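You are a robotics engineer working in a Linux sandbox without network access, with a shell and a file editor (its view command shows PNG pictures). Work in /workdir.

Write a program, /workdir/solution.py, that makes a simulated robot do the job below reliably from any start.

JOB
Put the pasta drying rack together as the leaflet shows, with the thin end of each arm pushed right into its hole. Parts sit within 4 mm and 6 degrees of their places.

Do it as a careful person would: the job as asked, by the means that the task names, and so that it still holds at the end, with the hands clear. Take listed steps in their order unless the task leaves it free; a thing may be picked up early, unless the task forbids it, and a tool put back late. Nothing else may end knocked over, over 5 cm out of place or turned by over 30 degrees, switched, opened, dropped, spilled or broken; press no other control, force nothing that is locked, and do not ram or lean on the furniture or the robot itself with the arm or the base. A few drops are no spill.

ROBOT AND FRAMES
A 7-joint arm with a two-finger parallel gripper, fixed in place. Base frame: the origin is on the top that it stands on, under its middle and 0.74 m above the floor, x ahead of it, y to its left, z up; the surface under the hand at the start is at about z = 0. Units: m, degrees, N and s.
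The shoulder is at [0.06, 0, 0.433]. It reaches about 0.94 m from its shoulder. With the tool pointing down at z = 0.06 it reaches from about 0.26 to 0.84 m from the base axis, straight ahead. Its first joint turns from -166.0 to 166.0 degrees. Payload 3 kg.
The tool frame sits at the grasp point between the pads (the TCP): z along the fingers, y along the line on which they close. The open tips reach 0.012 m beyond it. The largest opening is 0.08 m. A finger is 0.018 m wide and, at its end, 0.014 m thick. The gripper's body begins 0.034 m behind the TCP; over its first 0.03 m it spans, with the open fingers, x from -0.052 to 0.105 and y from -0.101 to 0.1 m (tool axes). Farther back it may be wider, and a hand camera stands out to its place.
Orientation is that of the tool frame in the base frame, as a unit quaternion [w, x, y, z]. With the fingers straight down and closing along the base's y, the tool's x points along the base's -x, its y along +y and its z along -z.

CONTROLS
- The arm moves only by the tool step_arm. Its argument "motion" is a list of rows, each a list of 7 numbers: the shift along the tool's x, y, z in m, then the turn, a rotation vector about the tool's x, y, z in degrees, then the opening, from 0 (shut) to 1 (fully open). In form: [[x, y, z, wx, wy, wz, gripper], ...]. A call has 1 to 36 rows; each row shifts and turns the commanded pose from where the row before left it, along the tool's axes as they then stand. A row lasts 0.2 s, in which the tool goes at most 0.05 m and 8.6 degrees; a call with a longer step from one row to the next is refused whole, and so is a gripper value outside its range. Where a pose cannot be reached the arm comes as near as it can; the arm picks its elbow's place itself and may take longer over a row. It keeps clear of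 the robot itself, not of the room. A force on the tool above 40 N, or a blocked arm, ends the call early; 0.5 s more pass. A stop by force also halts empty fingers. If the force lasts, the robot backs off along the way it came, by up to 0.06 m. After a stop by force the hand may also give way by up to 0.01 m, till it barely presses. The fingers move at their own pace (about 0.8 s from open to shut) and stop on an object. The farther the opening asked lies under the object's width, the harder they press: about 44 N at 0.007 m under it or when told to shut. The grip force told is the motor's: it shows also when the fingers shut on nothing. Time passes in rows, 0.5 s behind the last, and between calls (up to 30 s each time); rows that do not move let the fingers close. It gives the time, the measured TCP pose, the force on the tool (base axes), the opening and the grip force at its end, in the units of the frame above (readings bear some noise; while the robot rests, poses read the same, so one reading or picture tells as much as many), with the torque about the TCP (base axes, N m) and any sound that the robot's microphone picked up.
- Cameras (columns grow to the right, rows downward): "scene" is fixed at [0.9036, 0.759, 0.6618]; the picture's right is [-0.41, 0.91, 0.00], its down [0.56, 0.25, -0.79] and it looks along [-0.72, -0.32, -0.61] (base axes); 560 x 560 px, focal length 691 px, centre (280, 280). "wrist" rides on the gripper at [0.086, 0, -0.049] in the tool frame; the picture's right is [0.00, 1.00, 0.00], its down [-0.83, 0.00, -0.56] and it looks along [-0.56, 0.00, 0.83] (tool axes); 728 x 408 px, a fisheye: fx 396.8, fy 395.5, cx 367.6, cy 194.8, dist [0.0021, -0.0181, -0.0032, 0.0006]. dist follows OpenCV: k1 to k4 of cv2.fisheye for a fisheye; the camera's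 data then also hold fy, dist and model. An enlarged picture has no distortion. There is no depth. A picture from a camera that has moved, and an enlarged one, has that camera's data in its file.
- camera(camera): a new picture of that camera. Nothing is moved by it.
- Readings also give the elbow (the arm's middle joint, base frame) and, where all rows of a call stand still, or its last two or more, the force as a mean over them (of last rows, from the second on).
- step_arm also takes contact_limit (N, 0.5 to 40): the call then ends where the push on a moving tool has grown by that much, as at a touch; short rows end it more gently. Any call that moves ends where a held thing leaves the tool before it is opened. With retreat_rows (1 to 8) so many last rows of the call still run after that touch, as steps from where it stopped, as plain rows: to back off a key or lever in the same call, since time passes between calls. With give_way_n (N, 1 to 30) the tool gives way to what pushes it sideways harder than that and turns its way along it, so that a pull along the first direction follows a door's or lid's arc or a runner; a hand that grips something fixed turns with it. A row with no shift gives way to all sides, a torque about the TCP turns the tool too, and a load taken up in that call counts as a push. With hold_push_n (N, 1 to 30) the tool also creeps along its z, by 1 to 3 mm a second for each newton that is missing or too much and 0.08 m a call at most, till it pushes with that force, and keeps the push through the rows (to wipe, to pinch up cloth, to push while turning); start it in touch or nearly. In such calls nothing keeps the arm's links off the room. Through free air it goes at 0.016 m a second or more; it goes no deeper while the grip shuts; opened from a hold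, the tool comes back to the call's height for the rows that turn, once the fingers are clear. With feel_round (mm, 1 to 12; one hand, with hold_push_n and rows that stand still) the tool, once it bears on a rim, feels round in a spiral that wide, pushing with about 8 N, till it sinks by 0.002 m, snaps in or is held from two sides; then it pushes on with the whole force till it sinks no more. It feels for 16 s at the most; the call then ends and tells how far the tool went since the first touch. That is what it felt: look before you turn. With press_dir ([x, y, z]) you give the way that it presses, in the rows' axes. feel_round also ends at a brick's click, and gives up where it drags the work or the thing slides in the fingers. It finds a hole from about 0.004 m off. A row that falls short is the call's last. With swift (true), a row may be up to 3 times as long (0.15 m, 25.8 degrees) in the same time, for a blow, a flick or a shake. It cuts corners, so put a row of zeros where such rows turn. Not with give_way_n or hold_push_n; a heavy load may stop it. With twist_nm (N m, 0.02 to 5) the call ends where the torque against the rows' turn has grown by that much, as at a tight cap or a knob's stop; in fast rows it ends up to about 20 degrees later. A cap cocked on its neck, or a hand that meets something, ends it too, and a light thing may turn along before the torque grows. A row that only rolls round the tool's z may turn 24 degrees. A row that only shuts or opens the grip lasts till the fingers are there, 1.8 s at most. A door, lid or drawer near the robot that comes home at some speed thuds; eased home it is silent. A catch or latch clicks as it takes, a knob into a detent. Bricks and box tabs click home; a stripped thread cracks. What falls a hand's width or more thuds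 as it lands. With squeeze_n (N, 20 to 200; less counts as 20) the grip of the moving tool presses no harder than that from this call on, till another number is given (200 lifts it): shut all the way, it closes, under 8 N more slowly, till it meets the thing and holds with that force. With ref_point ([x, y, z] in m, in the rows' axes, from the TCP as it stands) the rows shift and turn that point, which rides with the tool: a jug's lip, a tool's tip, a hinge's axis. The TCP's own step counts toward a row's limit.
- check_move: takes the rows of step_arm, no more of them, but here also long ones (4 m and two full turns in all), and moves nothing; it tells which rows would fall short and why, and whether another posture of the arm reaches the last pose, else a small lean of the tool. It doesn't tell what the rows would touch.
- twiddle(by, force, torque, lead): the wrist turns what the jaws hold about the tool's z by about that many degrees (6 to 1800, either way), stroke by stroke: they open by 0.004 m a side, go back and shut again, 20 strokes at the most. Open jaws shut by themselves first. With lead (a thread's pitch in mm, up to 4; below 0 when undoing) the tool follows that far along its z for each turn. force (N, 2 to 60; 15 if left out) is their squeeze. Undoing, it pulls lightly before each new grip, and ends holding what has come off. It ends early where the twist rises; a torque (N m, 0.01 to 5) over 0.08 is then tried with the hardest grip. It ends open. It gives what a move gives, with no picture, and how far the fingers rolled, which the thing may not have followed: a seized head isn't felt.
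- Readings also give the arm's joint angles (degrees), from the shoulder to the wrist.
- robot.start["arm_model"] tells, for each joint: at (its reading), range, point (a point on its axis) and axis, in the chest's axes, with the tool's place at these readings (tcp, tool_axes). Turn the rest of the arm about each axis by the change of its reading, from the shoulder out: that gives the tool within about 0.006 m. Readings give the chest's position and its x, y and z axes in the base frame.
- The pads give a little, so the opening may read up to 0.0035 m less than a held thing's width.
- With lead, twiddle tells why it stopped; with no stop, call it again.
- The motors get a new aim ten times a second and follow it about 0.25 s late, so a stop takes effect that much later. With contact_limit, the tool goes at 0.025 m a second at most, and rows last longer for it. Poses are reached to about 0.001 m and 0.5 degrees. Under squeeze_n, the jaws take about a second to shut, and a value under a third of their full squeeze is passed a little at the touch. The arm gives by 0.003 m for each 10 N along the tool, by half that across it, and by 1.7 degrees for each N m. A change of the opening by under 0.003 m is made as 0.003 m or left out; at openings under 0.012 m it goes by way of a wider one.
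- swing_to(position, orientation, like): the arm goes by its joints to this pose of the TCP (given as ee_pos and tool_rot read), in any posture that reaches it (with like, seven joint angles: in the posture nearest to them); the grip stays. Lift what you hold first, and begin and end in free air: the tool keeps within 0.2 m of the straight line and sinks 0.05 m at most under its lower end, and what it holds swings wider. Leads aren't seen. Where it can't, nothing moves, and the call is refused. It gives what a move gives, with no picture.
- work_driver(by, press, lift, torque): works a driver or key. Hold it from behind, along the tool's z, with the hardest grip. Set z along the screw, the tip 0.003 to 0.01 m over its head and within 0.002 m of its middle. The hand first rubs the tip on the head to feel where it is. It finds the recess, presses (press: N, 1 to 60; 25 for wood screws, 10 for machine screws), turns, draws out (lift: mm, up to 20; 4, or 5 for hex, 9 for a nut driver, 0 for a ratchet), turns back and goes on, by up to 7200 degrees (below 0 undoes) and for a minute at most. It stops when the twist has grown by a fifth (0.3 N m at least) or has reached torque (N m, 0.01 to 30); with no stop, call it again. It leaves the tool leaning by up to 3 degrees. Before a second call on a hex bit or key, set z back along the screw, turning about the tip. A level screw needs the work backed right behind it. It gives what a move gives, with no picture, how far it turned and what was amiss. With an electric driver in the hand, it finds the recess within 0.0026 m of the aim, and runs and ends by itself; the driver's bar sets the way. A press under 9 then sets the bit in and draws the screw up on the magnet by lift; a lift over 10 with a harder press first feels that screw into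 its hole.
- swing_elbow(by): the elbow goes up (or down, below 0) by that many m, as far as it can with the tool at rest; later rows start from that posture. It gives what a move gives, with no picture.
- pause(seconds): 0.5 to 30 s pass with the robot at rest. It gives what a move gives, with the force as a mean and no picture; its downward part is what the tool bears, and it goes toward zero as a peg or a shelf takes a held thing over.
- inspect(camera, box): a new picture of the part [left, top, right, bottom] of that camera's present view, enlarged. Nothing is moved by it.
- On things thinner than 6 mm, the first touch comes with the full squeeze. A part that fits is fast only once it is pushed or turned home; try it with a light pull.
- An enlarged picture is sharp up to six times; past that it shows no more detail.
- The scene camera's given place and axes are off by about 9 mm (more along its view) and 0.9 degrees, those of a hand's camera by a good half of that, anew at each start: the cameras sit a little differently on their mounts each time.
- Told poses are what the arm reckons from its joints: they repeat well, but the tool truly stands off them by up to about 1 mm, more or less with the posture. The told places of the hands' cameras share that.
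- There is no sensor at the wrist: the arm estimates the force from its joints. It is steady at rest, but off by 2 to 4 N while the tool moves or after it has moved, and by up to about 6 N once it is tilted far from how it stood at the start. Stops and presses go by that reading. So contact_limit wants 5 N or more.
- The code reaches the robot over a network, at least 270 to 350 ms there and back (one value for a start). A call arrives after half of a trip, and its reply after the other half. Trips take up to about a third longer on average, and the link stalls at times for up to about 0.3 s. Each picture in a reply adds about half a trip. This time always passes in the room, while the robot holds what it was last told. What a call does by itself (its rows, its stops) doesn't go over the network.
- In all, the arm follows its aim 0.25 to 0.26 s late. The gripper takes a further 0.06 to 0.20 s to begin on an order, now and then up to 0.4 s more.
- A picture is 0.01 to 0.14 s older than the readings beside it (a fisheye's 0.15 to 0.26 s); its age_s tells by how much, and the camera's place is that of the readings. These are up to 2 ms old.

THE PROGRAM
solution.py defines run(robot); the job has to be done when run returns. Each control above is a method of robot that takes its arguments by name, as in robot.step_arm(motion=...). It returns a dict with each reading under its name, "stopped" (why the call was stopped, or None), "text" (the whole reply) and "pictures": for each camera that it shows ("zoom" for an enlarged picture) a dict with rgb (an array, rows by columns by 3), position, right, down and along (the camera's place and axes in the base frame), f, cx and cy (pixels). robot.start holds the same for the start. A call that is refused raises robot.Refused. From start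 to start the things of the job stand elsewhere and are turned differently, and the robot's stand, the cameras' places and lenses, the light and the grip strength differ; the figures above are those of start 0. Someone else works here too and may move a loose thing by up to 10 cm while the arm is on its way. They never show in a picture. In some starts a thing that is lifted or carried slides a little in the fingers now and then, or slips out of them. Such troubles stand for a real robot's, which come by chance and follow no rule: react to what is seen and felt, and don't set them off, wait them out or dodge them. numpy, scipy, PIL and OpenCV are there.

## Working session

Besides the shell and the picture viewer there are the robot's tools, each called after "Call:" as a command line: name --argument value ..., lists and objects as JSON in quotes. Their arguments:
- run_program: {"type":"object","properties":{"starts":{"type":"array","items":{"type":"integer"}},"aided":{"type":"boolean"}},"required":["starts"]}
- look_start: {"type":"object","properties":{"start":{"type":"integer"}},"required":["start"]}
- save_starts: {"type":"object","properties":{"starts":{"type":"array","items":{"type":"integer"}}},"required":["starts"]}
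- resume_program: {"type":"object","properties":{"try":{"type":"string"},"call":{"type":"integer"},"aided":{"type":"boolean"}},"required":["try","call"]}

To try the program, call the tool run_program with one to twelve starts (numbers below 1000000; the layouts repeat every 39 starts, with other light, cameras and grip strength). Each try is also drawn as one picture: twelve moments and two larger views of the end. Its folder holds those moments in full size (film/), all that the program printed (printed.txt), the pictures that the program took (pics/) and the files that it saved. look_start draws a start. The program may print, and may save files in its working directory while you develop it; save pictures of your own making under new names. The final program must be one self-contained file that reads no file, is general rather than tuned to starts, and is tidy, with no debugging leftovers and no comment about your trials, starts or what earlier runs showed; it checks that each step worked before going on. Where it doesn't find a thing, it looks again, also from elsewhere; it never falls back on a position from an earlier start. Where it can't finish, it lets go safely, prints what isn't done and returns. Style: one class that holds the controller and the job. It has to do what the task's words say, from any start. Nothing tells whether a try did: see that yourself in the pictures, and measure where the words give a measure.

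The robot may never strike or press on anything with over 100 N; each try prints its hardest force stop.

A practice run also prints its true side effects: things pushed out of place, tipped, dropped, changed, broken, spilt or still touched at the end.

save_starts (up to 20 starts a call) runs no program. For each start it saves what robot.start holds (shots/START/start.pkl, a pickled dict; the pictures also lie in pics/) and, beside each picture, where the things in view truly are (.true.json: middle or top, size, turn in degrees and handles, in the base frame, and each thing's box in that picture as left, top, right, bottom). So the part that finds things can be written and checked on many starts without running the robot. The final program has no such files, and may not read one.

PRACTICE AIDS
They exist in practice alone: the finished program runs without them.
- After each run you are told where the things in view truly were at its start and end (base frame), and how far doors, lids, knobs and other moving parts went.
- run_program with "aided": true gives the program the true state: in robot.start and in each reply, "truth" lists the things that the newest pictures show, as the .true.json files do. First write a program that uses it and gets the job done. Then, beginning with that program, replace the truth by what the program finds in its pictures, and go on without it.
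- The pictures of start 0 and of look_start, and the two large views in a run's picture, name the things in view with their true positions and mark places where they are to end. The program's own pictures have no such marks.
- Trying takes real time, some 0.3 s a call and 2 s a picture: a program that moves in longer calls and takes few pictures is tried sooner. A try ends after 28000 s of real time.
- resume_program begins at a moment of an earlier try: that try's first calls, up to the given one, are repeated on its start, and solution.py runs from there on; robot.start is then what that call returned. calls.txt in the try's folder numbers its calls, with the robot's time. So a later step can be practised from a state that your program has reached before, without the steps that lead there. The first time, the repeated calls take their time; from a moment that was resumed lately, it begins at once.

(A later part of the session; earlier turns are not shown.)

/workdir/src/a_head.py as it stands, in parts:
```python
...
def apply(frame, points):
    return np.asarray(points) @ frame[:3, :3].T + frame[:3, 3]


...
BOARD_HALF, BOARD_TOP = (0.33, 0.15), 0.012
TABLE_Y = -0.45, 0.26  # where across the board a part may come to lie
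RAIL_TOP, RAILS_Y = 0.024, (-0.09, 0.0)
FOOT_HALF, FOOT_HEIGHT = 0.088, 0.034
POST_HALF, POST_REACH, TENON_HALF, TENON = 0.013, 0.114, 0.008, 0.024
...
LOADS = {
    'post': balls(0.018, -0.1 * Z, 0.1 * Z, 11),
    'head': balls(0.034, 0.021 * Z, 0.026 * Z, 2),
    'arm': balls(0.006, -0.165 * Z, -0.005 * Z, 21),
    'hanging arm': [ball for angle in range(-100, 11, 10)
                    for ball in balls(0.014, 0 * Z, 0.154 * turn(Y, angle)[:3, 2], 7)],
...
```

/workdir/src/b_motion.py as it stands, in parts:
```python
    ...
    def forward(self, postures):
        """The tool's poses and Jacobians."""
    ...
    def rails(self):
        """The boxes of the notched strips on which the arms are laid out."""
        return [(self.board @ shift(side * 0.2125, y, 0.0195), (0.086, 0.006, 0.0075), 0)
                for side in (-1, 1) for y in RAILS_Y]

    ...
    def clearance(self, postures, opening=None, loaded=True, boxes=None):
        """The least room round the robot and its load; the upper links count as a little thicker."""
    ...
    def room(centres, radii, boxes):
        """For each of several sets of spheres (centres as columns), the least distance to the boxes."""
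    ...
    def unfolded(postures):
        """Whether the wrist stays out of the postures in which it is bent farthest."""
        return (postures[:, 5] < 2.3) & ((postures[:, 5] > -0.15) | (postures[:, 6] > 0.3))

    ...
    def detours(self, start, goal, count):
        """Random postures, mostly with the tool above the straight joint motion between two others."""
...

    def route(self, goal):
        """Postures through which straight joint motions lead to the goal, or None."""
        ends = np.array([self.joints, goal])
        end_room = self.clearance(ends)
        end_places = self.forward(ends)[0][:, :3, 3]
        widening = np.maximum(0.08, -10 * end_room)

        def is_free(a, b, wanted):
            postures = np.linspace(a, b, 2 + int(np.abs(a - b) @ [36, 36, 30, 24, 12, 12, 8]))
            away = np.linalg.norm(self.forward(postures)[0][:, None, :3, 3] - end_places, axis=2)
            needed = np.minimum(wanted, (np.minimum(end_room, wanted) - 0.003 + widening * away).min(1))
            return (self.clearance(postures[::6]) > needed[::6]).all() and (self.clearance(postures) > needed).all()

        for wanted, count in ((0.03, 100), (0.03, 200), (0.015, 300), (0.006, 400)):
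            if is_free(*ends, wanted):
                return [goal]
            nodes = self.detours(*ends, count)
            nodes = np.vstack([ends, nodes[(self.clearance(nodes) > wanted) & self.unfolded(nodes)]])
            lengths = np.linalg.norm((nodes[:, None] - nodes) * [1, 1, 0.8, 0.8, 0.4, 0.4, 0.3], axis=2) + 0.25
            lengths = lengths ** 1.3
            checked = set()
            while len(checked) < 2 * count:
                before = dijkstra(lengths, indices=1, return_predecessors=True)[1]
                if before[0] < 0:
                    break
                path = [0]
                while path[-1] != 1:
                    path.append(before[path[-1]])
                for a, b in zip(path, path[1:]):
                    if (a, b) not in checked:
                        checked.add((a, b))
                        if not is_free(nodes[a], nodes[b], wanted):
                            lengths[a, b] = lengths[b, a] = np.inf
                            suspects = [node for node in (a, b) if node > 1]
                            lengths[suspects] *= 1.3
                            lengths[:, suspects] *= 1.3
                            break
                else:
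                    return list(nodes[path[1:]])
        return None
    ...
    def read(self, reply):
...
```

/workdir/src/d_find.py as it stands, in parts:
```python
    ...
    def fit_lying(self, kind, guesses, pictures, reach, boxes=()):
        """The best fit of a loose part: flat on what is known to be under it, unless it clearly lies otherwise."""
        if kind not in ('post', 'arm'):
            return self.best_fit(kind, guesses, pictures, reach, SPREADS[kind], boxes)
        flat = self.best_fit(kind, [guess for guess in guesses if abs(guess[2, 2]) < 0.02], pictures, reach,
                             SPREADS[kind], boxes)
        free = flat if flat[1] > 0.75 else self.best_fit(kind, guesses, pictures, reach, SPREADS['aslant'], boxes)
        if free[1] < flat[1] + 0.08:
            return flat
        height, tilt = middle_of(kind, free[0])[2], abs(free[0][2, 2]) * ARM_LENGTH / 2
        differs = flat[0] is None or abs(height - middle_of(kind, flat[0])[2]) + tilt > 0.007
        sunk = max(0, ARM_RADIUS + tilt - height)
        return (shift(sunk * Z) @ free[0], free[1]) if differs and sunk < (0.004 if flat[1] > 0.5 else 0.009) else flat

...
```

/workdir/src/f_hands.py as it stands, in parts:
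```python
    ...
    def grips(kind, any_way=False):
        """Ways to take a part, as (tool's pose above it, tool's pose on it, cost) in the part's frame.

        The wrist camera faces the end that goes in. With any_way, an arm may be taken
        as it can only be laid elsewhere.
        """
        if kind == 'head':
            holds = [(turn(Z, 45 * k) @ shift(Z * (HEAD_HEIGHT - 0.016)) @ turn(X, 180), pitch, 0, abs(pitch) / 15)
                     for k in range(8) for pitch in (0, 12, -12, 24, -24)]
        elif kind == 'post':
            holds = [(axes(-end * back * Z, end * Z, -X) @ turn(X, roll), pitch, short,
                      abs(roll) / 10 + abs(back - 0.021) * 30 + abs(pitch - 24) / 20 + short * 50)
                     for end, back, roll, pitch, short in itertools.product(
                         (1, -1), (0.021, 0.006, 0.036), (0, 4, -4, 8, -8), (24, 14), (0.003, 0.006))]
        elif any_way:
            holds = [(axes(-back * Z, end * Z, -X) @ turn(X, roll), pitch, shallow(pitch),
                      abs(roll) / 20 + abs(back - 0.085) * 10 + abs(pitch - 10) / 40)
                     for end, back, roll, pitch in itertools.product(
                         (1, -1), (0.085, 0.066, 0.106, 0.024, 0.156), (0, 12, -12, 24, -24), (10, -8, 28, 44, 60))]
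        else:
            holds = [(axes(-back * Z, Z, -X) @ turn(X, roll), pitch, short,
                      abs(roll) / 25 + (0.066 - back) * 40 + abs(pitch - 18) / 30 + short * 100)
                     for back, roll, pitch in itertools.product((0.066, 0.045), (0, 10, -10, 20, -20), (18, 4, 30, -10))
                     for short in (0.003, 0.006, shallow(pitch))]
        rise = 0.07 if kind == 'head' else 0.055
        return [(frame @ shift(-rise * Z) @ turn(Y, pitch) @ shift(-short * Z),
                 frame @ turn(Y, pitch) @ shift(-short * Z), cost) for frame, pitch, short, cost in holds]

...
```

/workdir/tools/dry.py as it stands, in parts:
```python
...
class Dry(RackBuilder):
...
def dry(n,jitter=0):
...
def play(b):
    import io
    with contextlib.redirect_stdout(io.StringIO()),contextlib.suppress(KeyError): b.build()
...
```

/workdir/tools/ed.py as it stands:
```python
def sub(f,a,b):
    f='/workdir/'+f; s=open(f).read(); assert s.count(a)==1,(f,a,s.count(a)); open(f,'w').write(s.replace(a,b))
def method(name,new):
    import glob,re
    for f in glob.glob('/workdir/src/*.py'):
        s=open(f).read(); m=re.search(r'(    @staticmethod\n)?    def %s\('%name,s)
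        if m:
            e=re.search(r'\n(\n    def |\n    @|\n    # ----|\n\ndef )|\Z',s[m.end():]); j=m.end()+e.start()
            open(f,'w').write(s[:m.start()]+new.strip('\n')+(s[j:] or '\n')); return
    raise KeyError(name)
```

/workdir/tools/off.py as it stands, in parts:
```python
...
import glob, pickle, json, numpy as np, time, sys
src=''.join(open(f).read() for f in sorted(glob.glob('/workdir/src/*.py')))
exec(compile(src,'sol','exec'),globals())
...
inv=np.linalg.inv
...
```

View /tmp/m.png

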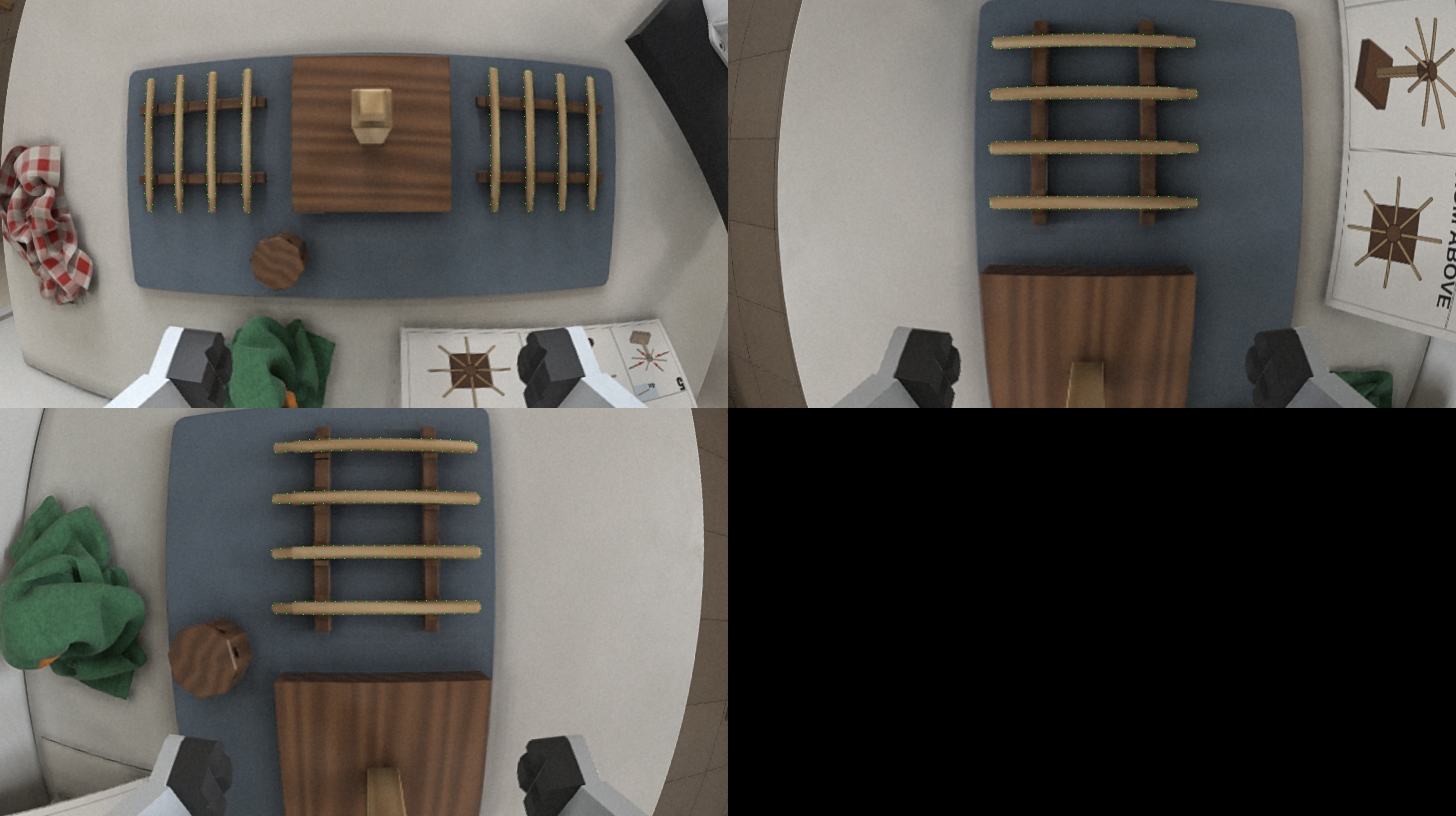

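```bash
cd /workdir && python - <<'E'
exec(open('tools/ed.py').read())
sub('src/d_find.py','''        if free[1] < flat[1] + 0.08:
            return flat
''','''        if free[1] < flat[1] + 0.08:
            return flat
        axis = apply(free[0], np.array(LOADS[kind])[:, :3])
        if flat[1] > 0.5 and self.room(axis.T[None], 0, self.rails())[0] < -0.0015:
            return flat
''')
sub('src/f_hands.py','''                         (1, -1), (0.085, 0.066, 0.106, 0.024, 0.156), (0, 12, -12, 24, -24), (10, -8, 28, 44, 60))]''',
'''                         (1, -1), (0.085, 0.066, 0.106, 0.024, 0.156), (0, 12, -12, 18, -18, 24, -24),
                         (10, -8, 28, 44, 60))]''')
E
sed -n 75,260p runs/067_start250/calls.txt | awk '{printf "%s:%s%s ", $1,int($2),substr($4,1,2)}'; cat > solution.py <<'E'
def run(robot):
    s=robot.start; print(s['time'],s['ee_pos'],s['grip_width'],s['text'][:600])
E
```

```text
75:202st 76:203st 77:231sw 78:234sw 79:238sw 80:239sw 81:240pa 82:241ca 83:243st 84:248st 85:250st 86:252st 87:258sw 88:261sw 89:263sw 90:266sw 91:268sw 92:269pa 93:270ca 94:271st 95:274st 96:276st 97:277st 98:279st 99:291sw 100:293pa 101:293ca 102:296st 103:301st 104:302st 105:304st 106:307sw 107:310sw 108:311pa 109:311in 110:315st 111:319st 112:319in 113:325st 114:326in 115:329st 116:330st 117:333st 118:333in 119:343sw 120:346sw 121:347pa 122:347ca 123:350st 124:355st 125:356st 126:358st 127:360sw 128:362sw 129:364pa 130:364in 131:368st 132:372st 133:372in 134:378st 135:379in 136:382st 137:383st 138:385st 139:385in 140:394sw 141:396sw 142:398pa 143:398ca 144:400st 145:405st 146:407st 147:409st 148:411st 149:414sw 150:415pa 151:416ca 152:418sw 153:419sw 154:421pa 155:421ca 156:424sw 157:426sw 158:427pa 159:428ca 160:431sw 161:433pa 162:433in 163:447st 164:451sw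 165:454sw 166:457sw 167:459sw 168:460pa 169:461ca 170:463st 171:468st 172:470st 173:472st 174:475sw 175:477sw 176:479sw 177:481pa 178:481in 179:485st 180:489st 181:489in 182:495st 183:496in 184:503st 185:503in 186:508st 187:509in 188:513st 189:518st 190:518in 191:525st 192:525in 193:528st 194:530st 195:532st 196:532in 197:543sw 198:548sw 199:549pa 200:549ca 201:552st 202:557st 203:558st 204:560st 205:562sw 206:564sw 207:566pa 208:566in 209:569st 210:574st 211:574in 212:579st 213:580in 214:583st 215:584st 216:586st 217:586in 218:589sw 219:591pa 220:591in 221:598sw 222:600sw 223:603sw 224:604pa 225:604ca 226:607st 227:612st 228:613st 229:615st 230:618sw 231:620sw 232:624sw 233:627sw 234:629pa 235:629in 236:632st 237:637st 238:637in 239:642st 240:642in 241:649st 242:649in 243:654st 244:654in 245:658st 246:662st 247:663in 248:669st 249:670in 250:673st 251:674st 252:676st 253:676in 254:683sw 255:685sw 256:687pa 257:687ca 258:689st 259:694st 260:696st 
```

```bash
cd /workdir && cp bak/solution_067.py solution.py; sed -n 260,345p runs/067_start250/calls.txt | awk '{printf "%s:%s%s ", $1,int($2),substr($4,1,2)}'; python - <<'E'
import cv2,glob,numpy as np,json
fs=sorted(glob.glob('runs/067_start250/pics/*.png'))
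calls=[l.split() for l in open('runs/067_start250/calls.txt')]
pc=[int(c[0]) for c in calls if c[3] in('camera','inspect')]
fs=fs[2:]; print(len(fs),len(pc))
sel=[(c,f) for c,f in zip(pc,fs) if 'wrist' in f and (140<c<160 or 250<c<325)][:12]
ims=[]
for c,f in sel:
    im=cv2.imread(f); im=cv2.resize(im,(520,291)); cv2.putText(im,str(c)+' '+f.split('/')[-1],(4,16),0,0.5,(0,255,255),1); ims.append(im)
ims+=[ims[0]*0]*(12-len(ims))
cv2.imwrite('/tmp/m.png',np.vstack([np.hstack(ims[i:i+3]) for i in (0,3,6,9)]))
E
```

```text
260:696st 261:698st 262:700sw 263:703sw 264:704pa 265:704in 266:706sw 267:707pa 268:708in 269:712st 270:717st 271:717in 272:723st 273:724in 274:727st 275:728st 276:730st 277:731in 278:737sw 279:739sw 280:741sw 281:742pa 282:743ca 283:745st 284:750st 285:752st 286:753st 287:757sw 288:759sw 289:760st 290:763sw 291:764pa 292:765ca 293:767sw 294:768pa 295:769ca 296:771sw 297:773sw 298:776sw 299:778pa 300:778ca 301:782sw 302:783pa 303:783in 304:804st 305:806sw 306:807sw 307:808pa 308:809ca 309:811st 310:816st 311:818st 312:820st 313:822sw 314:824sw 315:826pa 316:826in 317:829st 318:833st 319:834in 320:839st 321:840in 322:843st 323:844st 324:846st 325:846in 326:861st 327:863sw 328:864pa 329:864ca 330:868sw 331:870sw 332:872pa 333:872ca 334:876sw 335:877sw 336:879sw 337:881pa 338:881ca 339:884sw 340:886sw 341:888pa 342:888in 343:906st 344:908sw 345:909pa 122 122
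```

View /tmp/m.png

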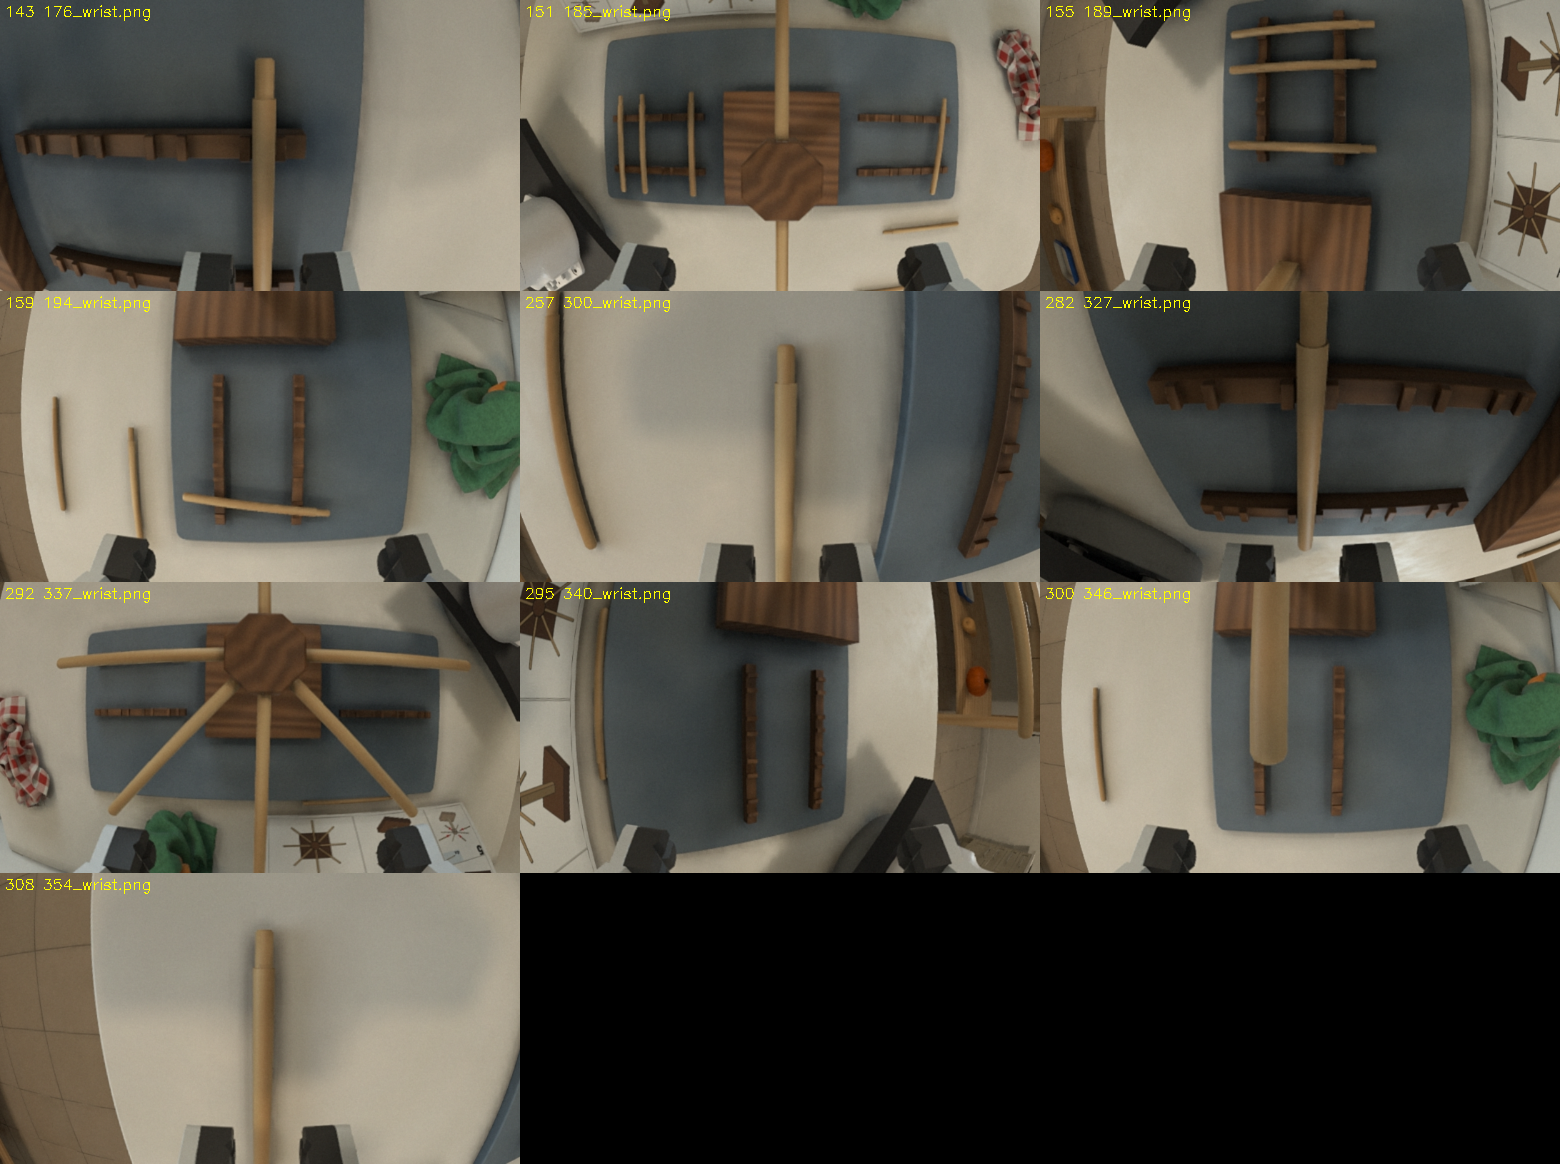

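```bash
cd /workdir && cat tools/dry.py | head -70; cat > solution.py <<'E'
import numpy as np
def run(robot):
    s=robot.start; d=np.array(s['ee_pos'])-[0.507,-0.148,0]; a=np.radians(-44)
    print(s['time'],'board xyz',round(d[0]*np.cos(a)+d[1]*np.sin(a),3),round(-d[0]*np.sin(a)+d[1]*np.cos(a),3),d[2],s['grip_width'],s['text'][:300])
E
```

```text
# kinematic dry run of the arm stage with ideal seeing
exec(open('tools/off.py').read())
import contextlib
class Dry(RackBuilder):
    def swing(s,p):
        s.joints=p.copy(); s.tool=s.forward(p[None])[0][0]; s.aim=s.tool.copy(); return True
    def run_rows(s,poses,**o):
        for t in poses[1::2]+poses[-1:]:
            q,ok=s.solve(t[None],s.joints[None],4,0.02); s.joints=q[0]
        s.tool=s.forward(s.joints[None])[0][0]; s.aim=poses[-1].copy()
        if gap(s.tool,s.aim)[0]>0.003: s.out+=' SHORT'
        return True
    def set_opening(s,o,**k):
        s.opening=o; s.width=o if o else 0.009
    def picture(s): return None
    def measure_load(s,p): return True
    def look_closely(s,k,p,i): return p
    def take_stock(s): s.stale=False
    def check_rack(s): return True
    def zoom(s,*a): pass
    def follow_head(s,*a): pass
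    def enter(s,hole,roll,rise):
        s.run_rows(sum([between(a,b,0.02,5) for a,b in itertools.pairwise([s.aim]+s.insertion(hole,roll,s.held[1]))],[])); return True
    def push_home(s,hole):
        s.let_go(s.aim@shift(-0.035*Z)); s.filled.add(hole); s.seating[hole]=(0,0); s.out+='>%d'%hole
    def take_hold(s,k,p,g,in_hole=False):
        r=super().take_hold(k,p,g)
        if r: s.out+=' (%d,%d)'%tuple(apply(inv(s.board),middle_of(k,p))[:2]*100)
        else: s.out+=' x'
        return r
    def set_aside(s):
        super().set_aside(); a=inv(s.board)@s.loose_arms[-1]; s.out+='~[%d,%d,%d]'%(*(middle_of('arm',a)[:2]*100).round(),round(heading(a[:3,2])))
    def give_up(s): s.out+=' GAVE UP'
    def advance(s):
        try: return super().advance()
        except RuntimeError as e:
            s.out+=' !'+str(e); s.bad+=1
            if s.bad>2: raise KeyError
            raise
def dry(n,jitter=0):
    b=Dry(Fake(n)); b.board,b.parts,b.loose_arms=truth(n); b.out=''; b.bad=0
    if jitter:
        r=np.random.default_rng(n+jitter); c=b.board[:3,3]; M=shift(c+np.r_[r.uniform(-0.03,0.03,2),0])@turn(Z,r.uniform(-4,4))@shift(-c)
        b.board=M@b.board; b.parts={k:M@v for k,v in b.parts.items()}; b.loose_arms=[M@a for a in b.loose_arms]
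        b.parts['foot']=b.parts['foot']@shift(*r.uniform(-0.015,0.015,2),0)@turn(Z,r.uniform(-20,20))
    for kind in('post','head'): b.parts[kind]=b.home(kind); b.fixed.add(kind)
    side=np.arange(-50,51)*0.01; x,y=np.meshgrid(side,side); P=apply(b.board,np.dstack([x,y,0*x]))
    b.bare=np.float32((y>-0.39)&(y<0.15)&((np.abs(x)>0.33)|(y<-0.15))&(np.abs(x)<0.42)&(np.linalg.norm(P,axis=2)>0.16))
    b.view(apply(b.home('head'),Z*HOLE_HEIGHT),0.2,0)
    return b
def play(b):
    import io
    with contextlib.redirect_stdout(io.StringIO()),contextlib.suppress(KeyError): b.build()
if __name__=='__main__' and sys.argv[0].endswith('dry.py'):
    for n in map(int,sys.argv[2:]):
        t=time.time(); b=dry(n,int(sys.argv[1])); play(b); print(n,len(b.filled),b.out,'%.0fs'%(time.time()-t),flush=True)
```

Call:
resume_program --try "067_start250" --call 287 --aided true

```text
start 250: the program ran to its end; ended at 757 s after 0 calls; force stops 0; side effects: dr arm2 is still touched; picture: runs/069_start250/film.png
truly, at the start (base frame, m): rack foot middle [0.472, -0.183, 0.029], turned -44.0 degrees; rack post middle [0.46, 0.046, 0.025], turned 40.0 degrees; rack head middle [0.639, -0.103, 0.036], turned 104.0 degrees; rack arm middle [0.373, -0.079, 0.029], turned -134.0 degrees; rack arm middle [0.341, -0.047, 0.029], turned -134.0 degrees; rack arm middle [0.309, -0.016, 0.029], turned -134.0 degrees; rack arm middle [0.276, 0.016, 0.029], turned -134.0 degrees; rack arm middle [0.58, -0.282, 0.029], turned -134.0 degrees; rack arm middle [0.612, -0.313, 0.029], turned -134.0 degrees; rack arm middle [0.644, -0.345, 0.029], turned -134.0 degrees; rack arm middle [0.676, -0.376, 0.029], turned -134.0 degrees; drying rack leaflet middle [0.551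, 0.198, 0.133], turned -45.0 degrees; drying rack board middle [0.507, -0.148, 0.014], turned -44.0 degrees; green t-shirt middle [0.83, -0.076, 0.032], its own corners (two of the hem, then the upper outer ends) [[0.777, -0.135, 0.001], [0.822, -0.078, 0.001], [0.934, -0.111, 0.001], [0.737, -0.061, 0.001]], the middle of its top edge [0.905, -0.033, 0.005], 21% lying open
truly, at the end (base frame, m): rack foot middle [0.472, -0.184, 0.029], turned -44.0 degrees; rack post middle [0.472, -0.184, 0.136], turned 136.0 degrees; rack head middle [0.473, -0.184, 0.25], turned 45.0 degrees; rack arm middle [0.402, -0.116, 0.262], turned 136.0 degrees; rack arm middle [0.431, -0.548, 0.005], turned -44.0 degrees; rack arm middle [0.42, 0.114, 0.174], turned -62.0 degrees; rack arm middle [0.471, -0.086, 0.262], turned 91.0 degrees; rack arm middle [0.571, -0.183, 0.262], turned 0.0 degrees; rack arm middle [0.542, -0.115, 0.262], turned 44.0 degrees; rack arm middle [0.405, -0.254, 0.262], turned -134.0 degrees; rack arm middle [0.542, -0.253, 0.262], turned -45.0 degrees; drying rack leaflet middle [0.551, 0.198, 0.133], turned -45.0 degrees; drying rack board middle [0.507, -0.148, 0.014], turned -44.0 degrees
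757.1 board xyz -0.258 0.133 0.1861 0.0087 time: 757.1
ee_pos: [0.4136, 0.1268, 0.1861]
tool_rot: [-0.156, 0.504, 0.847, 0.069]
ft_force: [0.1, -0.1, -2.5]
torque: [0.02, 0.02, -0.06]
grip_width: 0.0087
gripper_force: 29.9
joint angles: [42.4, 7.3, -25.1, 153.1, 41.6, 33.8, 41.2]
elbow: [0.168, 0.0511, 0.737]
chest position: [-0.0001, -0.0,
```

```bash
cd /workdir && cp bak/solution_067.py solution.py
```

```text
(no output)
```

```bash
cd /workdir && cp -r src /tmp/src_pre && python - <<'E'
exec(open('tools/ed.py').read())
sub('src/b_motion.py','''    def route(self, goal):
''','''    def straying(self, postures):
        """How far a held part is from the open strip of the table, toward the table's edge or the leaflet."""
        if not self.held or self.board is None:
            return np.zeros(len(postures))
        y = apply(np.linalg.inv(self.board), self.forward(postures)[0][:, :3, 3])[:, 1]
        return np.abs(y - np.clip(y, *CARRY_Y))

    def route(self, goal):
''')
sub('src/b_motion.py','''        def is_free(a, b, wanted):
            postures = np.linspace(a, b, 2 + int(np.abs(a - b) @ [36, 36, 30, 24, 12, 12, 8]))
''','''        leeway = self.straying(ends).max() + 0.015

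        def is_free(a, b, wanted, stray):
            postures = np.linspace(a, b, 2 + int(np.abs(a - b) @ [36, 36, 30, 24, 12, 12, 8]))
            if self.straying(postures).max() > stray:
                return False
''')
sub('src/b_motion.py','''        widening = np.maximum(0.08, -10 * end_room)

        leeway''','''        widening = np.maximum(0.08, -10 * end_room)
        leeway''')
sub('src/b_motion.py','''        for wanted, count in ((0.03, 100), (0.03, 200), (0.015, 300), (0.006, 400)):
            if is_free(*ends, wanted):
                return [goal]
            nodes = self.detours(*ends, count)
            nodes = np.vstack([ends, nodes[(self.clearance(nodes) > wanted) & self.unfolded(nodes)]])
''','''        for wanted, stray, count in ((0.03, leeway, 200), (0.03, np.inf, 200), (0.015, np.inf, 300),
                                     (0.006, np.inf, 400)):
            if is_free(*ends, wanted, stray):
                return [goal]
            nodes = self.detours(*ends, count)
            nodes = nodes[self.unfolded(nodes) & (self.straying(nodes) < stray)]
            nodes = np.vstack([ends, nodes[self.clearance(nodes) > wanted]])
''')
sub('src/b_motion.py','is_free(nodes[a], nodes[b], wanted)','is_free(nodes[a], nodes[b], wanted, stray)')
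sub('src/a_head.py','''TABLE_Y = -0.45, 0.26  # where across the board a part may come to lie
''','''TABLE_Y = -0.45, 0.26  # where across the board a part may come to lie
CARRY_Y = -0.28, 0.02  # where across the board it is carried, if there is a way
''')
E
diff -r /tmp/src_pre src; head -12 tools/off.py; cat > tools/expo.py <<'E'
exec(open('tools/dry.py').read().replace("/workdir/src/",__import__('os').environ['SRC']+"/") .replace("open('tools/off.py').read()","open('tools/off.py').read().replace('/workdir/src',__import__('os').environ['SRC'])"))
sw=Dry.swing
def swing(s,p):
    if s.held:
        q=np.linspace(s.joints,p,20); y=apply(inv(s.board),s.forward(q)[0][:,:3,3])[:,1]; T=1+np.abs(p-s.joints).max()
        s.ex+=np.array([1,T,T*(y>0.06).mean(),T*(y<-0.36).mean()])
    return sw(s,p)
Dry.swing=swing
for n in map(int,sys.argv[1:]):
    t=time.time(); b=dry(n,1); b.ex=np.zeros(4); play(b); print(n,len(b.filled),'swings,T,back,front',b.ex.round(1),'!' in b.out,'SHORT' in b.out,hasattr(b,'straying'),'%.0fs'%(time.time()-t),flush=True)
E
(SRC=/tmp/src_pre OMP_NUM_THREADS=1 timeout 280 python tools/expo.py 16 12 1 5 > /tmp/e_pre.txt 2>&1 &  SRC=/workdir/src OMP_NUM_THREADS=1 timeout 280 python tools/expo.py 16 12 1 5 > /tmp/e_new.txt 2>&1; wait); cat /tmp/e_pre.txt; echo; cat /tmp/e_new.txt
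```

```text
diff -r /tmp/src_pre/a_head.py src/a_head.py
108a109
> CARRY_Y = -0.28, 0.02  # where across the board it is carried, if there is a way
diff -r /tmp/src_pre/b_motion.py src/b_motion.py
179a180,186
>     def straying(self, postures):
>         """How far a held part is from the open strip of the table, toward the table's edge or the leaflet."""
>         if not self.held or self.board is None:
>             return np.zeros(len(postures))
>         y = apply(np.linalg.inv(self.board), self.forward(postures)[0][:, :3, 3])[:, 1]
>         return np.abs(y - np.clip(y, *CARRY_Y))
> 
185a193
>         leeway = self.straying(ends).max() + 0.015
187c195
<         def is_free(a, b, wanted):
---
>         def is_free(a, b, wanted, stray):
188a197,198
>             if self.straying(postures).max() > stray:
>                 return False
193,194c203,205
<         for wanted, count in ((0.03, 100), (0.03, 200), (0.015, 300), (0.006, 400)):
<             if is_free(*ends, wanted):
---
>         for wanted, stray, count in ((0.03, leeway, 200), (0.03, np.inf, 200), (0.015, np.inf, 300),
>                                      (0.006, np.inf, 400)):
>             if is_free(*ends, wanted, stray):
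197c208,209
<             nodes = np.vstack([ends, nodes[(self.clearance(nodes) > wanted) & self.unfolded(nodes)]])
---
>             nodes = nodes[self.unfolded(nodes) & (self.straying(nodes) < stray)]
>             nodes = np.vstack([ends, nodes[self.clearance(nodes) > wanted]])
211c223
<                         if not is_free(nodes[a], nodes[b], wanted):
---
>                         if not is_free(nodes[a], nodes[b], wanted, stray):
# offline helpers: load the solution's pieces, make a builder with true poses
import glob, pickle, json, numpy as np, time, sys
src=''.join(open(f).read() for f in sorted(glob.glob('/workdir/src/*.py')))
exec(compile(src,'sol','exec'),globals())
np.set_printoptions(precision=3,suppress=True,linewidth=160)
class Fake:
    class Refused(Exception): pass
    def __init__(s,n): s.start=pickle.load(open(f'/workdir/shots/{n}/start.pkl','rb'))
def hd(deg): return np.array([np.cos(np.radians(deg)),np.sin(np.radians(deg)),0])
def truth(n):
    T=json.load(open(f'/workdir/shots/{n}/pics/000_scene.true.json'))['things']
    g=lambda k:[t for t in T if t['name']=='rack '+k]
Traceback (most recent call last):
  File "/workdir/tools/expo.py", line 10, in <module>
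    t=time.time(); b=dry(n,1); b.ex=np.zeros(4); play(b); print(n,len(b.filled),'swings,T,back,front',b.ex.round(1),'!' in b.out,'SHORT' in b.out,hasattr(b,'straying'),'%.0fs'%(time.time()-t),flush=True)
                     ~~~^^^^^
  File "<string>", line 49, in dry
  File "sol", line 932, in view
  File "sol", line 593, in go
AttributeError: 'Fake' object has no attribute 'pause'

Traceback (most recent call last):
  File "/workdir/tools/expo.py", line 10, in <module>
    t=time.time(); b=dry(n,1); b.ex=np.zeros(4); play(b); print(n,len(b.filled),'swings,T,back,front',b.ex.round(1),'!' in b.out,'SHORT' in b.out,hasattr(b,'straying'),'%.0fs'%(time.time()-t),flush=True)
                     ~~~^^^^^
  File "<string>", line 49, in dry
  File "sol", line 945, in view
  File "sol", line 606, in go
AttributeError: 'Fake' object has no attribute 'pause'
```

```bash
cd /workdir; cat tools/expo.py; ls; wc -l src/*.py; diff -r src bak/src_067
```

```text
exec(open('tools/dry.py').read().replace("/workdir/src/",__import__('os').environ['SRC']+"/") .replace("open('tools/off.py').read()","open('tools/off.py').read().replace('/workdir/src',__import__('os').environ['SRC'])"))
sw=Dry.swing
def swing(s,p):
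    if s.held:
        q=np.linspace(s.joints,p,20); y=apply(inv(s.board),s.forward(q)[0][:,:3,3])[:,1]; T=1+np.abs(p-s.joints).max()
        s.ex+=np.array([1,T,T*(y>0.06).mean(),T*(y<-0.36).mean()])
    return sw(s,p)
Dry.swing=swing
for n in map(int,sys.argv[1:]):
    t=time.time(); b=dry(n,1); b.ex=np.zeros(4); play(b); print(n,len(b.filled),'swings,T,back,front',b.ex.round(1),'!' in b.out,'SHORT' in b.out,hasattr(b,'straying'),'%.0fs'%(time.time()-t),flush=True)
__pycache__
bak
dev
out
pics
runs
shots
solution.py
src
start0
tools
  279 src/a_head.py
  329 src/b_motion.py
  167 src/c_vision.py
  170 src/d_find.py
  194 src/e_stock.py
  253 src/f_hands.py
  380 src/g_job.py
 1772 total
diff -r src/a_head.py bak/src_067/a_head.py
109d108
< CARRY_Y = -0.28, 0.02  # where across the board it is carried, if there is a way
diff -r src/b_motion.py bak/src_067/b_motion.py
180,186d179
<     def straying(self, postures):
<         """How far a held part is from the open strip of the table, toward the table's edge or the leaflet."""
<         if not self.held or self.board is None:
<             return np.zeros(len(postures))
<         y = apply(np.linalg.inv(self.board), self.forward(postures)[0][:, :3, 3])[:, 1]
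<         return np.abs(y - np.clip(y, *CARRY_Y))
< 
193d185
<         leeway = self.straying(ends).max() + 0.015
195c187
<         def is_free(a, b, wanted, stray):
---
>         def is_free(a, b, wanted):
197,198d188
<             if self.straying(postures).max() > stray:
<                 return False
203,205c193,194
<         for wanted, stray, count in ((0.03, leeway, 200), (0.03, np.inf, 200), (0.015, np.inf, 300),
<                                      (0.006, np.inf, 400)):
<             if is_free(*ends, wanted, stray):
---
>         for wanted, count in ((0.03, 100), (0.03, 200), (0.015, 300), (0.006, 400)):
>             if is_free(*ends, wanted):
208,209c197
<             nodes = nodes[self.unfolded(nodes) & (self.straying(nodes) < stray)]
<             nodes = np.vstack([ends, nodes[self.clearance(nodes) > wanted]])
---
>             nodes = np.vstack([ends, nodes[(self.clearance(nodes) > wanted) & self.unfolded(nodes)]])
223c211
<                         if not is_free(nodes[a], nodes[b], wanted, stray):
---
>                         if not is_free(nodes[a], nodes[b], wanted):
diff -r src/d_find.py bak/src_067/d_find.py
129,131d128
<         axis = apply(free[0], np.array(LOADS[kind])[:, :3])
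<         if flat[1] > 0.5 and self.room(axis.T[None], 0, self.rails())[0] < -0.0015:
<             return flat
diff -r src/f_hands.py bak/src_067/f_hands.py
23,24c23
<                          (1, -1), (0.085, 0.066, 0.106, 0.024, 0.156), (0, 12, -12, 18, -18, 24, -24),
<                          (10, -8, 28, 44, 60))]
---
>                          (1, -1), (0.085, 0.066, 0.106, 0.024, 0.156), (0, 12, -12, 24, -24), (10, -8, 28, 44, 60))]
```

```bash
cd /workdir; cat tools/dry.py; cat tools/off.py | head -40; sed -n 170,260p src/b_motion.py
```

```text
# kinematic dry run of the arm stage with ideal seeing
exec(open('tools/off.py').read())
import contextlib
class Dry(RackBuilder):
    def swing(s,p):
        s.joints=p.copy(); s.tool=s.forward(p[None])[0][0]; s.aim=s.tool.copy(); return True
    def run_rows(s,poses,**o):
        for t in poses[1::2]+poses[-1:]:
            q,ok=s.solve(t[None],s.joints[None],4,0.02); s.joints=q[0]
        s.tool=s.forward(s.joints[None])[0][0]; s.aim=poses[-1].copy()
        if gap(s.tool,s.aim)[0]>0.003: s.out+=' SHORT'
        return True
    def set_opening(s,o,**k):
        s.opening=o; s.width=o if o else 0.009
    def picture(s): return None
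    def measure_load(s,p): return True
    def look_closely(s,k,p,i): return p
    def take_stock(s): s.stale=False
    def check_rack(s): return True
    def zoom(s,*a): pass
    def follow_head(s,*a): pass
    def enter(s,hole,roll,rise):
        s.run_rows(sum([between(a,b,0.02,5) for a,b in itertools.pairwise([s.aim]+s.insertion(hole,roll,s.held[1]))],[])); return True
    def push_home(s,hole):
        s.let_go(s.aim@shift(-0.035*Z)); s.filled.add(hole); s.seating[hole]=(0,0); s.out+='>%d'%hole
    def take_hold(s,k,p,g,in_hole=False):
        r=super().take_hold(k,p,g)
        if r: s.out+=' (%d,%d)'%tuple(apply(inv(s.board),middle_of(k,p))[:2]*100)
        else: s.out+=' x'
        return r
    def set_aside(s):
        super().set_aside(); a=inv(s.board)@s.loose_arms[-1]; s.out+='~[%d,%d,%d]'%(*(middle_of('arm',a)[:2]*100).round(),round(heading(a[:3,2])))
    def give_up(s): s.out+=' GAVE UP'
    def advance(s):
        try: return super().advance()
        except RuntimeError as e:
            s.out+=' !'+str(e); s.bad+=1
            if s.bad>2: raise KeyError
            raise
def dry(n,jitter=0):
    b=Dry(Fake(n)); b.board,b.parts,b.loose_arms=truth(n); b.out=''; b.bad=0
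    if jitter:
        r=np.random.default_rng(n+jitter); c=b.board[:3,3]; M=shift(c+np.r_[r.uniform(-0.03,0.03,2),0])@turn(Z,r.uniform(-4,4))@shift(-c)
        b.board=M@b.board; b.parts={k:M@v for k,v in b.parts.items()}; b.loose_arms=[M@a for a in b.loose_arms]
        b.parts['foot']=b.parts['foot']@shift(*r.uniform(-0.015,0.015,2),0)@turn(Z,r.uniform(-20,20))
    for kind in('post','head'): b.parts[kind]=b.home(kind); b.fixed.add(kind)
    side=np.arange(-50,51)*0.01; x,y=np.meshgrid(side,side); P=apply(b.board,np.dstack([x,y,0*x]))
    b.bare=np.float32((y>-0.39)&(y<0.15)&((np.abs(x)>0.33)|(y<-0.15))&(np.abs(x)<0.42)&(np.linalg.norm(P,axis=2)>0.16))
    b.view(apply(b.home('head'),Z*HOLE_HEIGHT),0.2,0)
    return b
def play(b):
    import io
    with contextlib.redirect_stdout(io.StringIO()),contextlib.suppress(KeyError): b.build()
if __name__=='__main__' and sys.argv[0].endswith('dry.py'):
    for n in map(int,sys.argv[2:]):
        t=time.time(); b=dry(n,int(sys.argv[1])); play(b); print(n,len(b.filled),b.out,'%.0fs'%(time.time()-t),flush=True)
# offline helpers: load the solution's pieces, make a builder with true poses
import glob, pickle, json, numpy as np, time, sys
src=''.join(open(f).read() for f in sorted(glob.glob('/workdir/src/*.py')))
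exec(compile(src,'sol','exec'),globals())
np.set_printoptions(precision=3,suppress=True,linewidth=160)
class Fake:
    class Refused(Exception): pass
    def __init__(s,n): s.start=pickle.load(open(f'/workdir/shots/{n}/start.pkl','rb'))
def hd(deg): return np.array([np.cos(np.radians(deg)),np.sin(np.radians(deg)),0])
def truth(n):
    T=json.load(open(f'/workdir/shots/{n}/pics/000_scene.true.json'))['things']
    g=lambda k:[t for t in T if t['name']=='rack '+k]
    arms=g('arm'); C=np.array([a['centre'] for a in arms]); ex=unit(C[7]-C[3]); ey=np.cross(Z,ex)
    board=axes(C.mean(0)*[1,1,0]+0.045*ey,ex,Z)
    f,p,h=g('foot')[0],g('post')[0],g('head')[0]
    parts=dict(foot=axes(np.r_[f['centre'][:2],0.012],hd(f['yaw']),Z),post=axes(np.array(p['centre']),Z,hd(p['yaw']+90)),head=axes(np.r_[h['centre'][:2],0.012],hd(h['yaw']),Z))
    return board,parts,[axes(c+ey*ARM_LENGTH/2,Z,ey) for c in C]
def builder(n):
    b=RackBuilder(Fake(n)); b.board,b.parts,b.loose_arms=truth(n); return b
def logs(b,run,n):
    L=pickle.load(open(f'/workdir/runs/{run:03d}_start{n}/log.pkl','rb')); out=[]
    for p in L:
        q=b.keep(p); q['width']=p.get('width',0.08); out.append(q)
    return out
def six(a,b):
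    d=np.linalg.inv(a)@b; return np.r_[d[:3,3]*1e3,Rotation.from_matrix(d[:3,:3]).as_rotvec(degrees=True)]
inv=np.linalg.inv
def load(run):
    d=glob.glob('/workdir/runs/%s*'%run)[0]; L=pickle.load(open(d+'/log.pkl','rb')); S=pickle.load(open(d+'/states.pkl','rb'))
    for p in L:
        p['rgb']=cv2.imdecode(p['jpg'],1); p['smooth']=cv2.GaussianBlur(p['rgb'].astype(np.float32),(0,0),0.8)
    def at(call):
        b=RackBuilder.__new__(RackBuilder); b.__dict__.update(pickle.loads(S[max([c for c in S if c<=call] or [min(S)])])); return b
    return L,at
def draw(b,p,fits,size=None):
    im=p['rgb'][...,::-1].copy(); im=np.clip(im*(200/np.percentile(im,95)),0,255).astype(np.uint8); k=1
    if size: k=size/im.shape[0]; im=cv2.resize(im,None,fx=k,fy=k,interpolation=cv2.INTER_AREA)
    for kind,place,*_ in fits:
        pts,n,_=b.outline(p,kind,place); P=apply(place,pts); ok=b.in_sight(dict(p,load=None if p['load'] and p['load'][0]==kind else p['load']),P)
        px=(b.project(p,apply(inv(b.eye(p)),P))+0.5)*k-0.5

    def detours(self, start, goal, count):
        """Random postures, mostly with the tool above the straight joint motion between two others."""
        share, size, scatter = self.random.uniform([-0.5, 0, 0], [1.5, 1, 1], (count, 3)).T[..., None]
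        postures = start + np.clip(share, 0, 1) * (goal - start)
        targets = self.forward(postures)[0]
        targets[:, :3, 3] += size ** 0.7 * self.random.uniform([-0.15, -0.15, 0.1], [0.15, 0.15, 0.4], (count, 3))
        postures = self.solve(targets, postures, 6, 0.1)[0] + scatter ** 2 * self.random.normal(0, 0.3, (count, 7))
        return np.clip(postures, self.limits[:, 0] + 0.1, self.limits[:, 1] - 0.1)

    def straying(self, postures):
        """How far a held part is from the open strip of the table, toward the table's edge or the leaflet."""
        if not self.held or self.board is None:
            return np.zeros(len(postures))
        y = apply(np.linalg.inv(self.board), self.forward(postures)[0][:, :3, 3])[:, 1]
        return np.abs(y - np.clip(y, *CARRY_Y))

    def route(self, goal):
        """Postures through which straight joint motions lead to the goal, or None."""
        ends = np.array([self.joints, goal])
        end_room = self.clearance(ends)
        end_places = self.forward(ends)[0][:, :3, 3]
        widening = np.maximum(0.08, -10 * end_room)
        leeway = self.straying(ends).max() + 0.015

        def is_free(a, b, wanted, stray):
            postures = np.linspace(a, b, 2 + int(np.abs(a - b) @ [36, 36, 30, 24, 12, 12, 8]))
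            if self.straying(postures).max() > stray:
                return False
            away = np.linalg.norm(self.forward(postures)[0][:, None, :3, 3] - end_places, axis=2)
            needed = np.minimum(wanted, (np.minimum(end_room, wanted) - 0.003 + widening * away).min(1))
            return (self.clearance(postures[::6]) > needed[::6]).all() and (self.clearance(postures) > needed).all()

        for wanted, stray, count in ((0.03, leeway, 200), (0.03, np.inf, 200), (0.015, np.inf, 300),
                                     (0.006, np.inf, 400)):
            if is_free(*ends, wanted, stray):
                return [goal]
            nodes = self.detours(*ends, count)
            nodes = nodes[self.unfolded(nodes) & (self.straying(nodes) < stray)]
            nodes = np.vstack([ends, nodes[self.clearance(nodes) > wanted]])
            lengths = np.linalg.norm((nodes[:, None] - nodes) * [1, 1, 0.8, 0.8, 0.4, 0.4, 0.3], axis=2) + 0.25
            lengths = lengths ** 1.3
            checked = set()
            while len(checked) < 2 * count:
                before = dijkstra(lengths, indices=1, return_predecessors=True)[1]
                if before[0] < 0:
                    break
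                path = [0]
                while path[-1] != 1:
                    path.append(before[path[-1]])
                for a, b in zip(path, path[1:]):
                    if (a, b) not in checked:
                        checked.add((a, b))
                        if not is_free(nodes[a], nodes[b], wanted, stray):
                            lengths[a, b] = lengths[b, a] = np.inf
                            suspects = [node for node in (a, b) if node > 1]
                            lengths[suspects] *= 1.3
                            lengths[:, suspects] *= 1.3
                            break
                else:
                    return list(nodes[path[1:]])
        return None

    # ---- Moving ----

    def read(self, reply):
        w, x, y, z = reply['tool_rot']
        self.tool = pose(Rotation.from_quat([x, y, z, w]).as_matrix(), reply['ee_pos'])
        self.joints = np.radians(reply['joint angles'])
        self.width = reply['grip_width']
        if self.held and self.width < WIDTHS[self.held[0]] - 0.006:
            kind, self.held, self.aim = self.held[0], None, self.tool.copy()
            raise RuntimeError(f'The {kind} slipped out of the fingers.')
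        return reply

    def run_rows(self, poses, **options):
        """Commands the tool through the poses. Returns whether it got to the last one."""
        rows, before = [], self.aim
        for target in poses:
            step = np.linalg.inv(before) @ target
            spin = Rotation.from_matrix(step[:3, :3]).as_rotvec(degrees=True)
            rows.append([*step[:3, 3].tolist(), *spin.tolist(), self.opening / FULL_OPENING])
            before = target
        for k in range(0, len(rows), 36):
            reply = self.read(self.robot.step_arm(motion=rows[k:k + 36], **options))
            if reply['stopped']:
                break
        distance, angle = gap(self.tool, before)
        arrived = not reply['stopped'] and distance < 0.008 and angle < 3
        self.aim = before if arrived else self.tool.copy()
        return arrived
```

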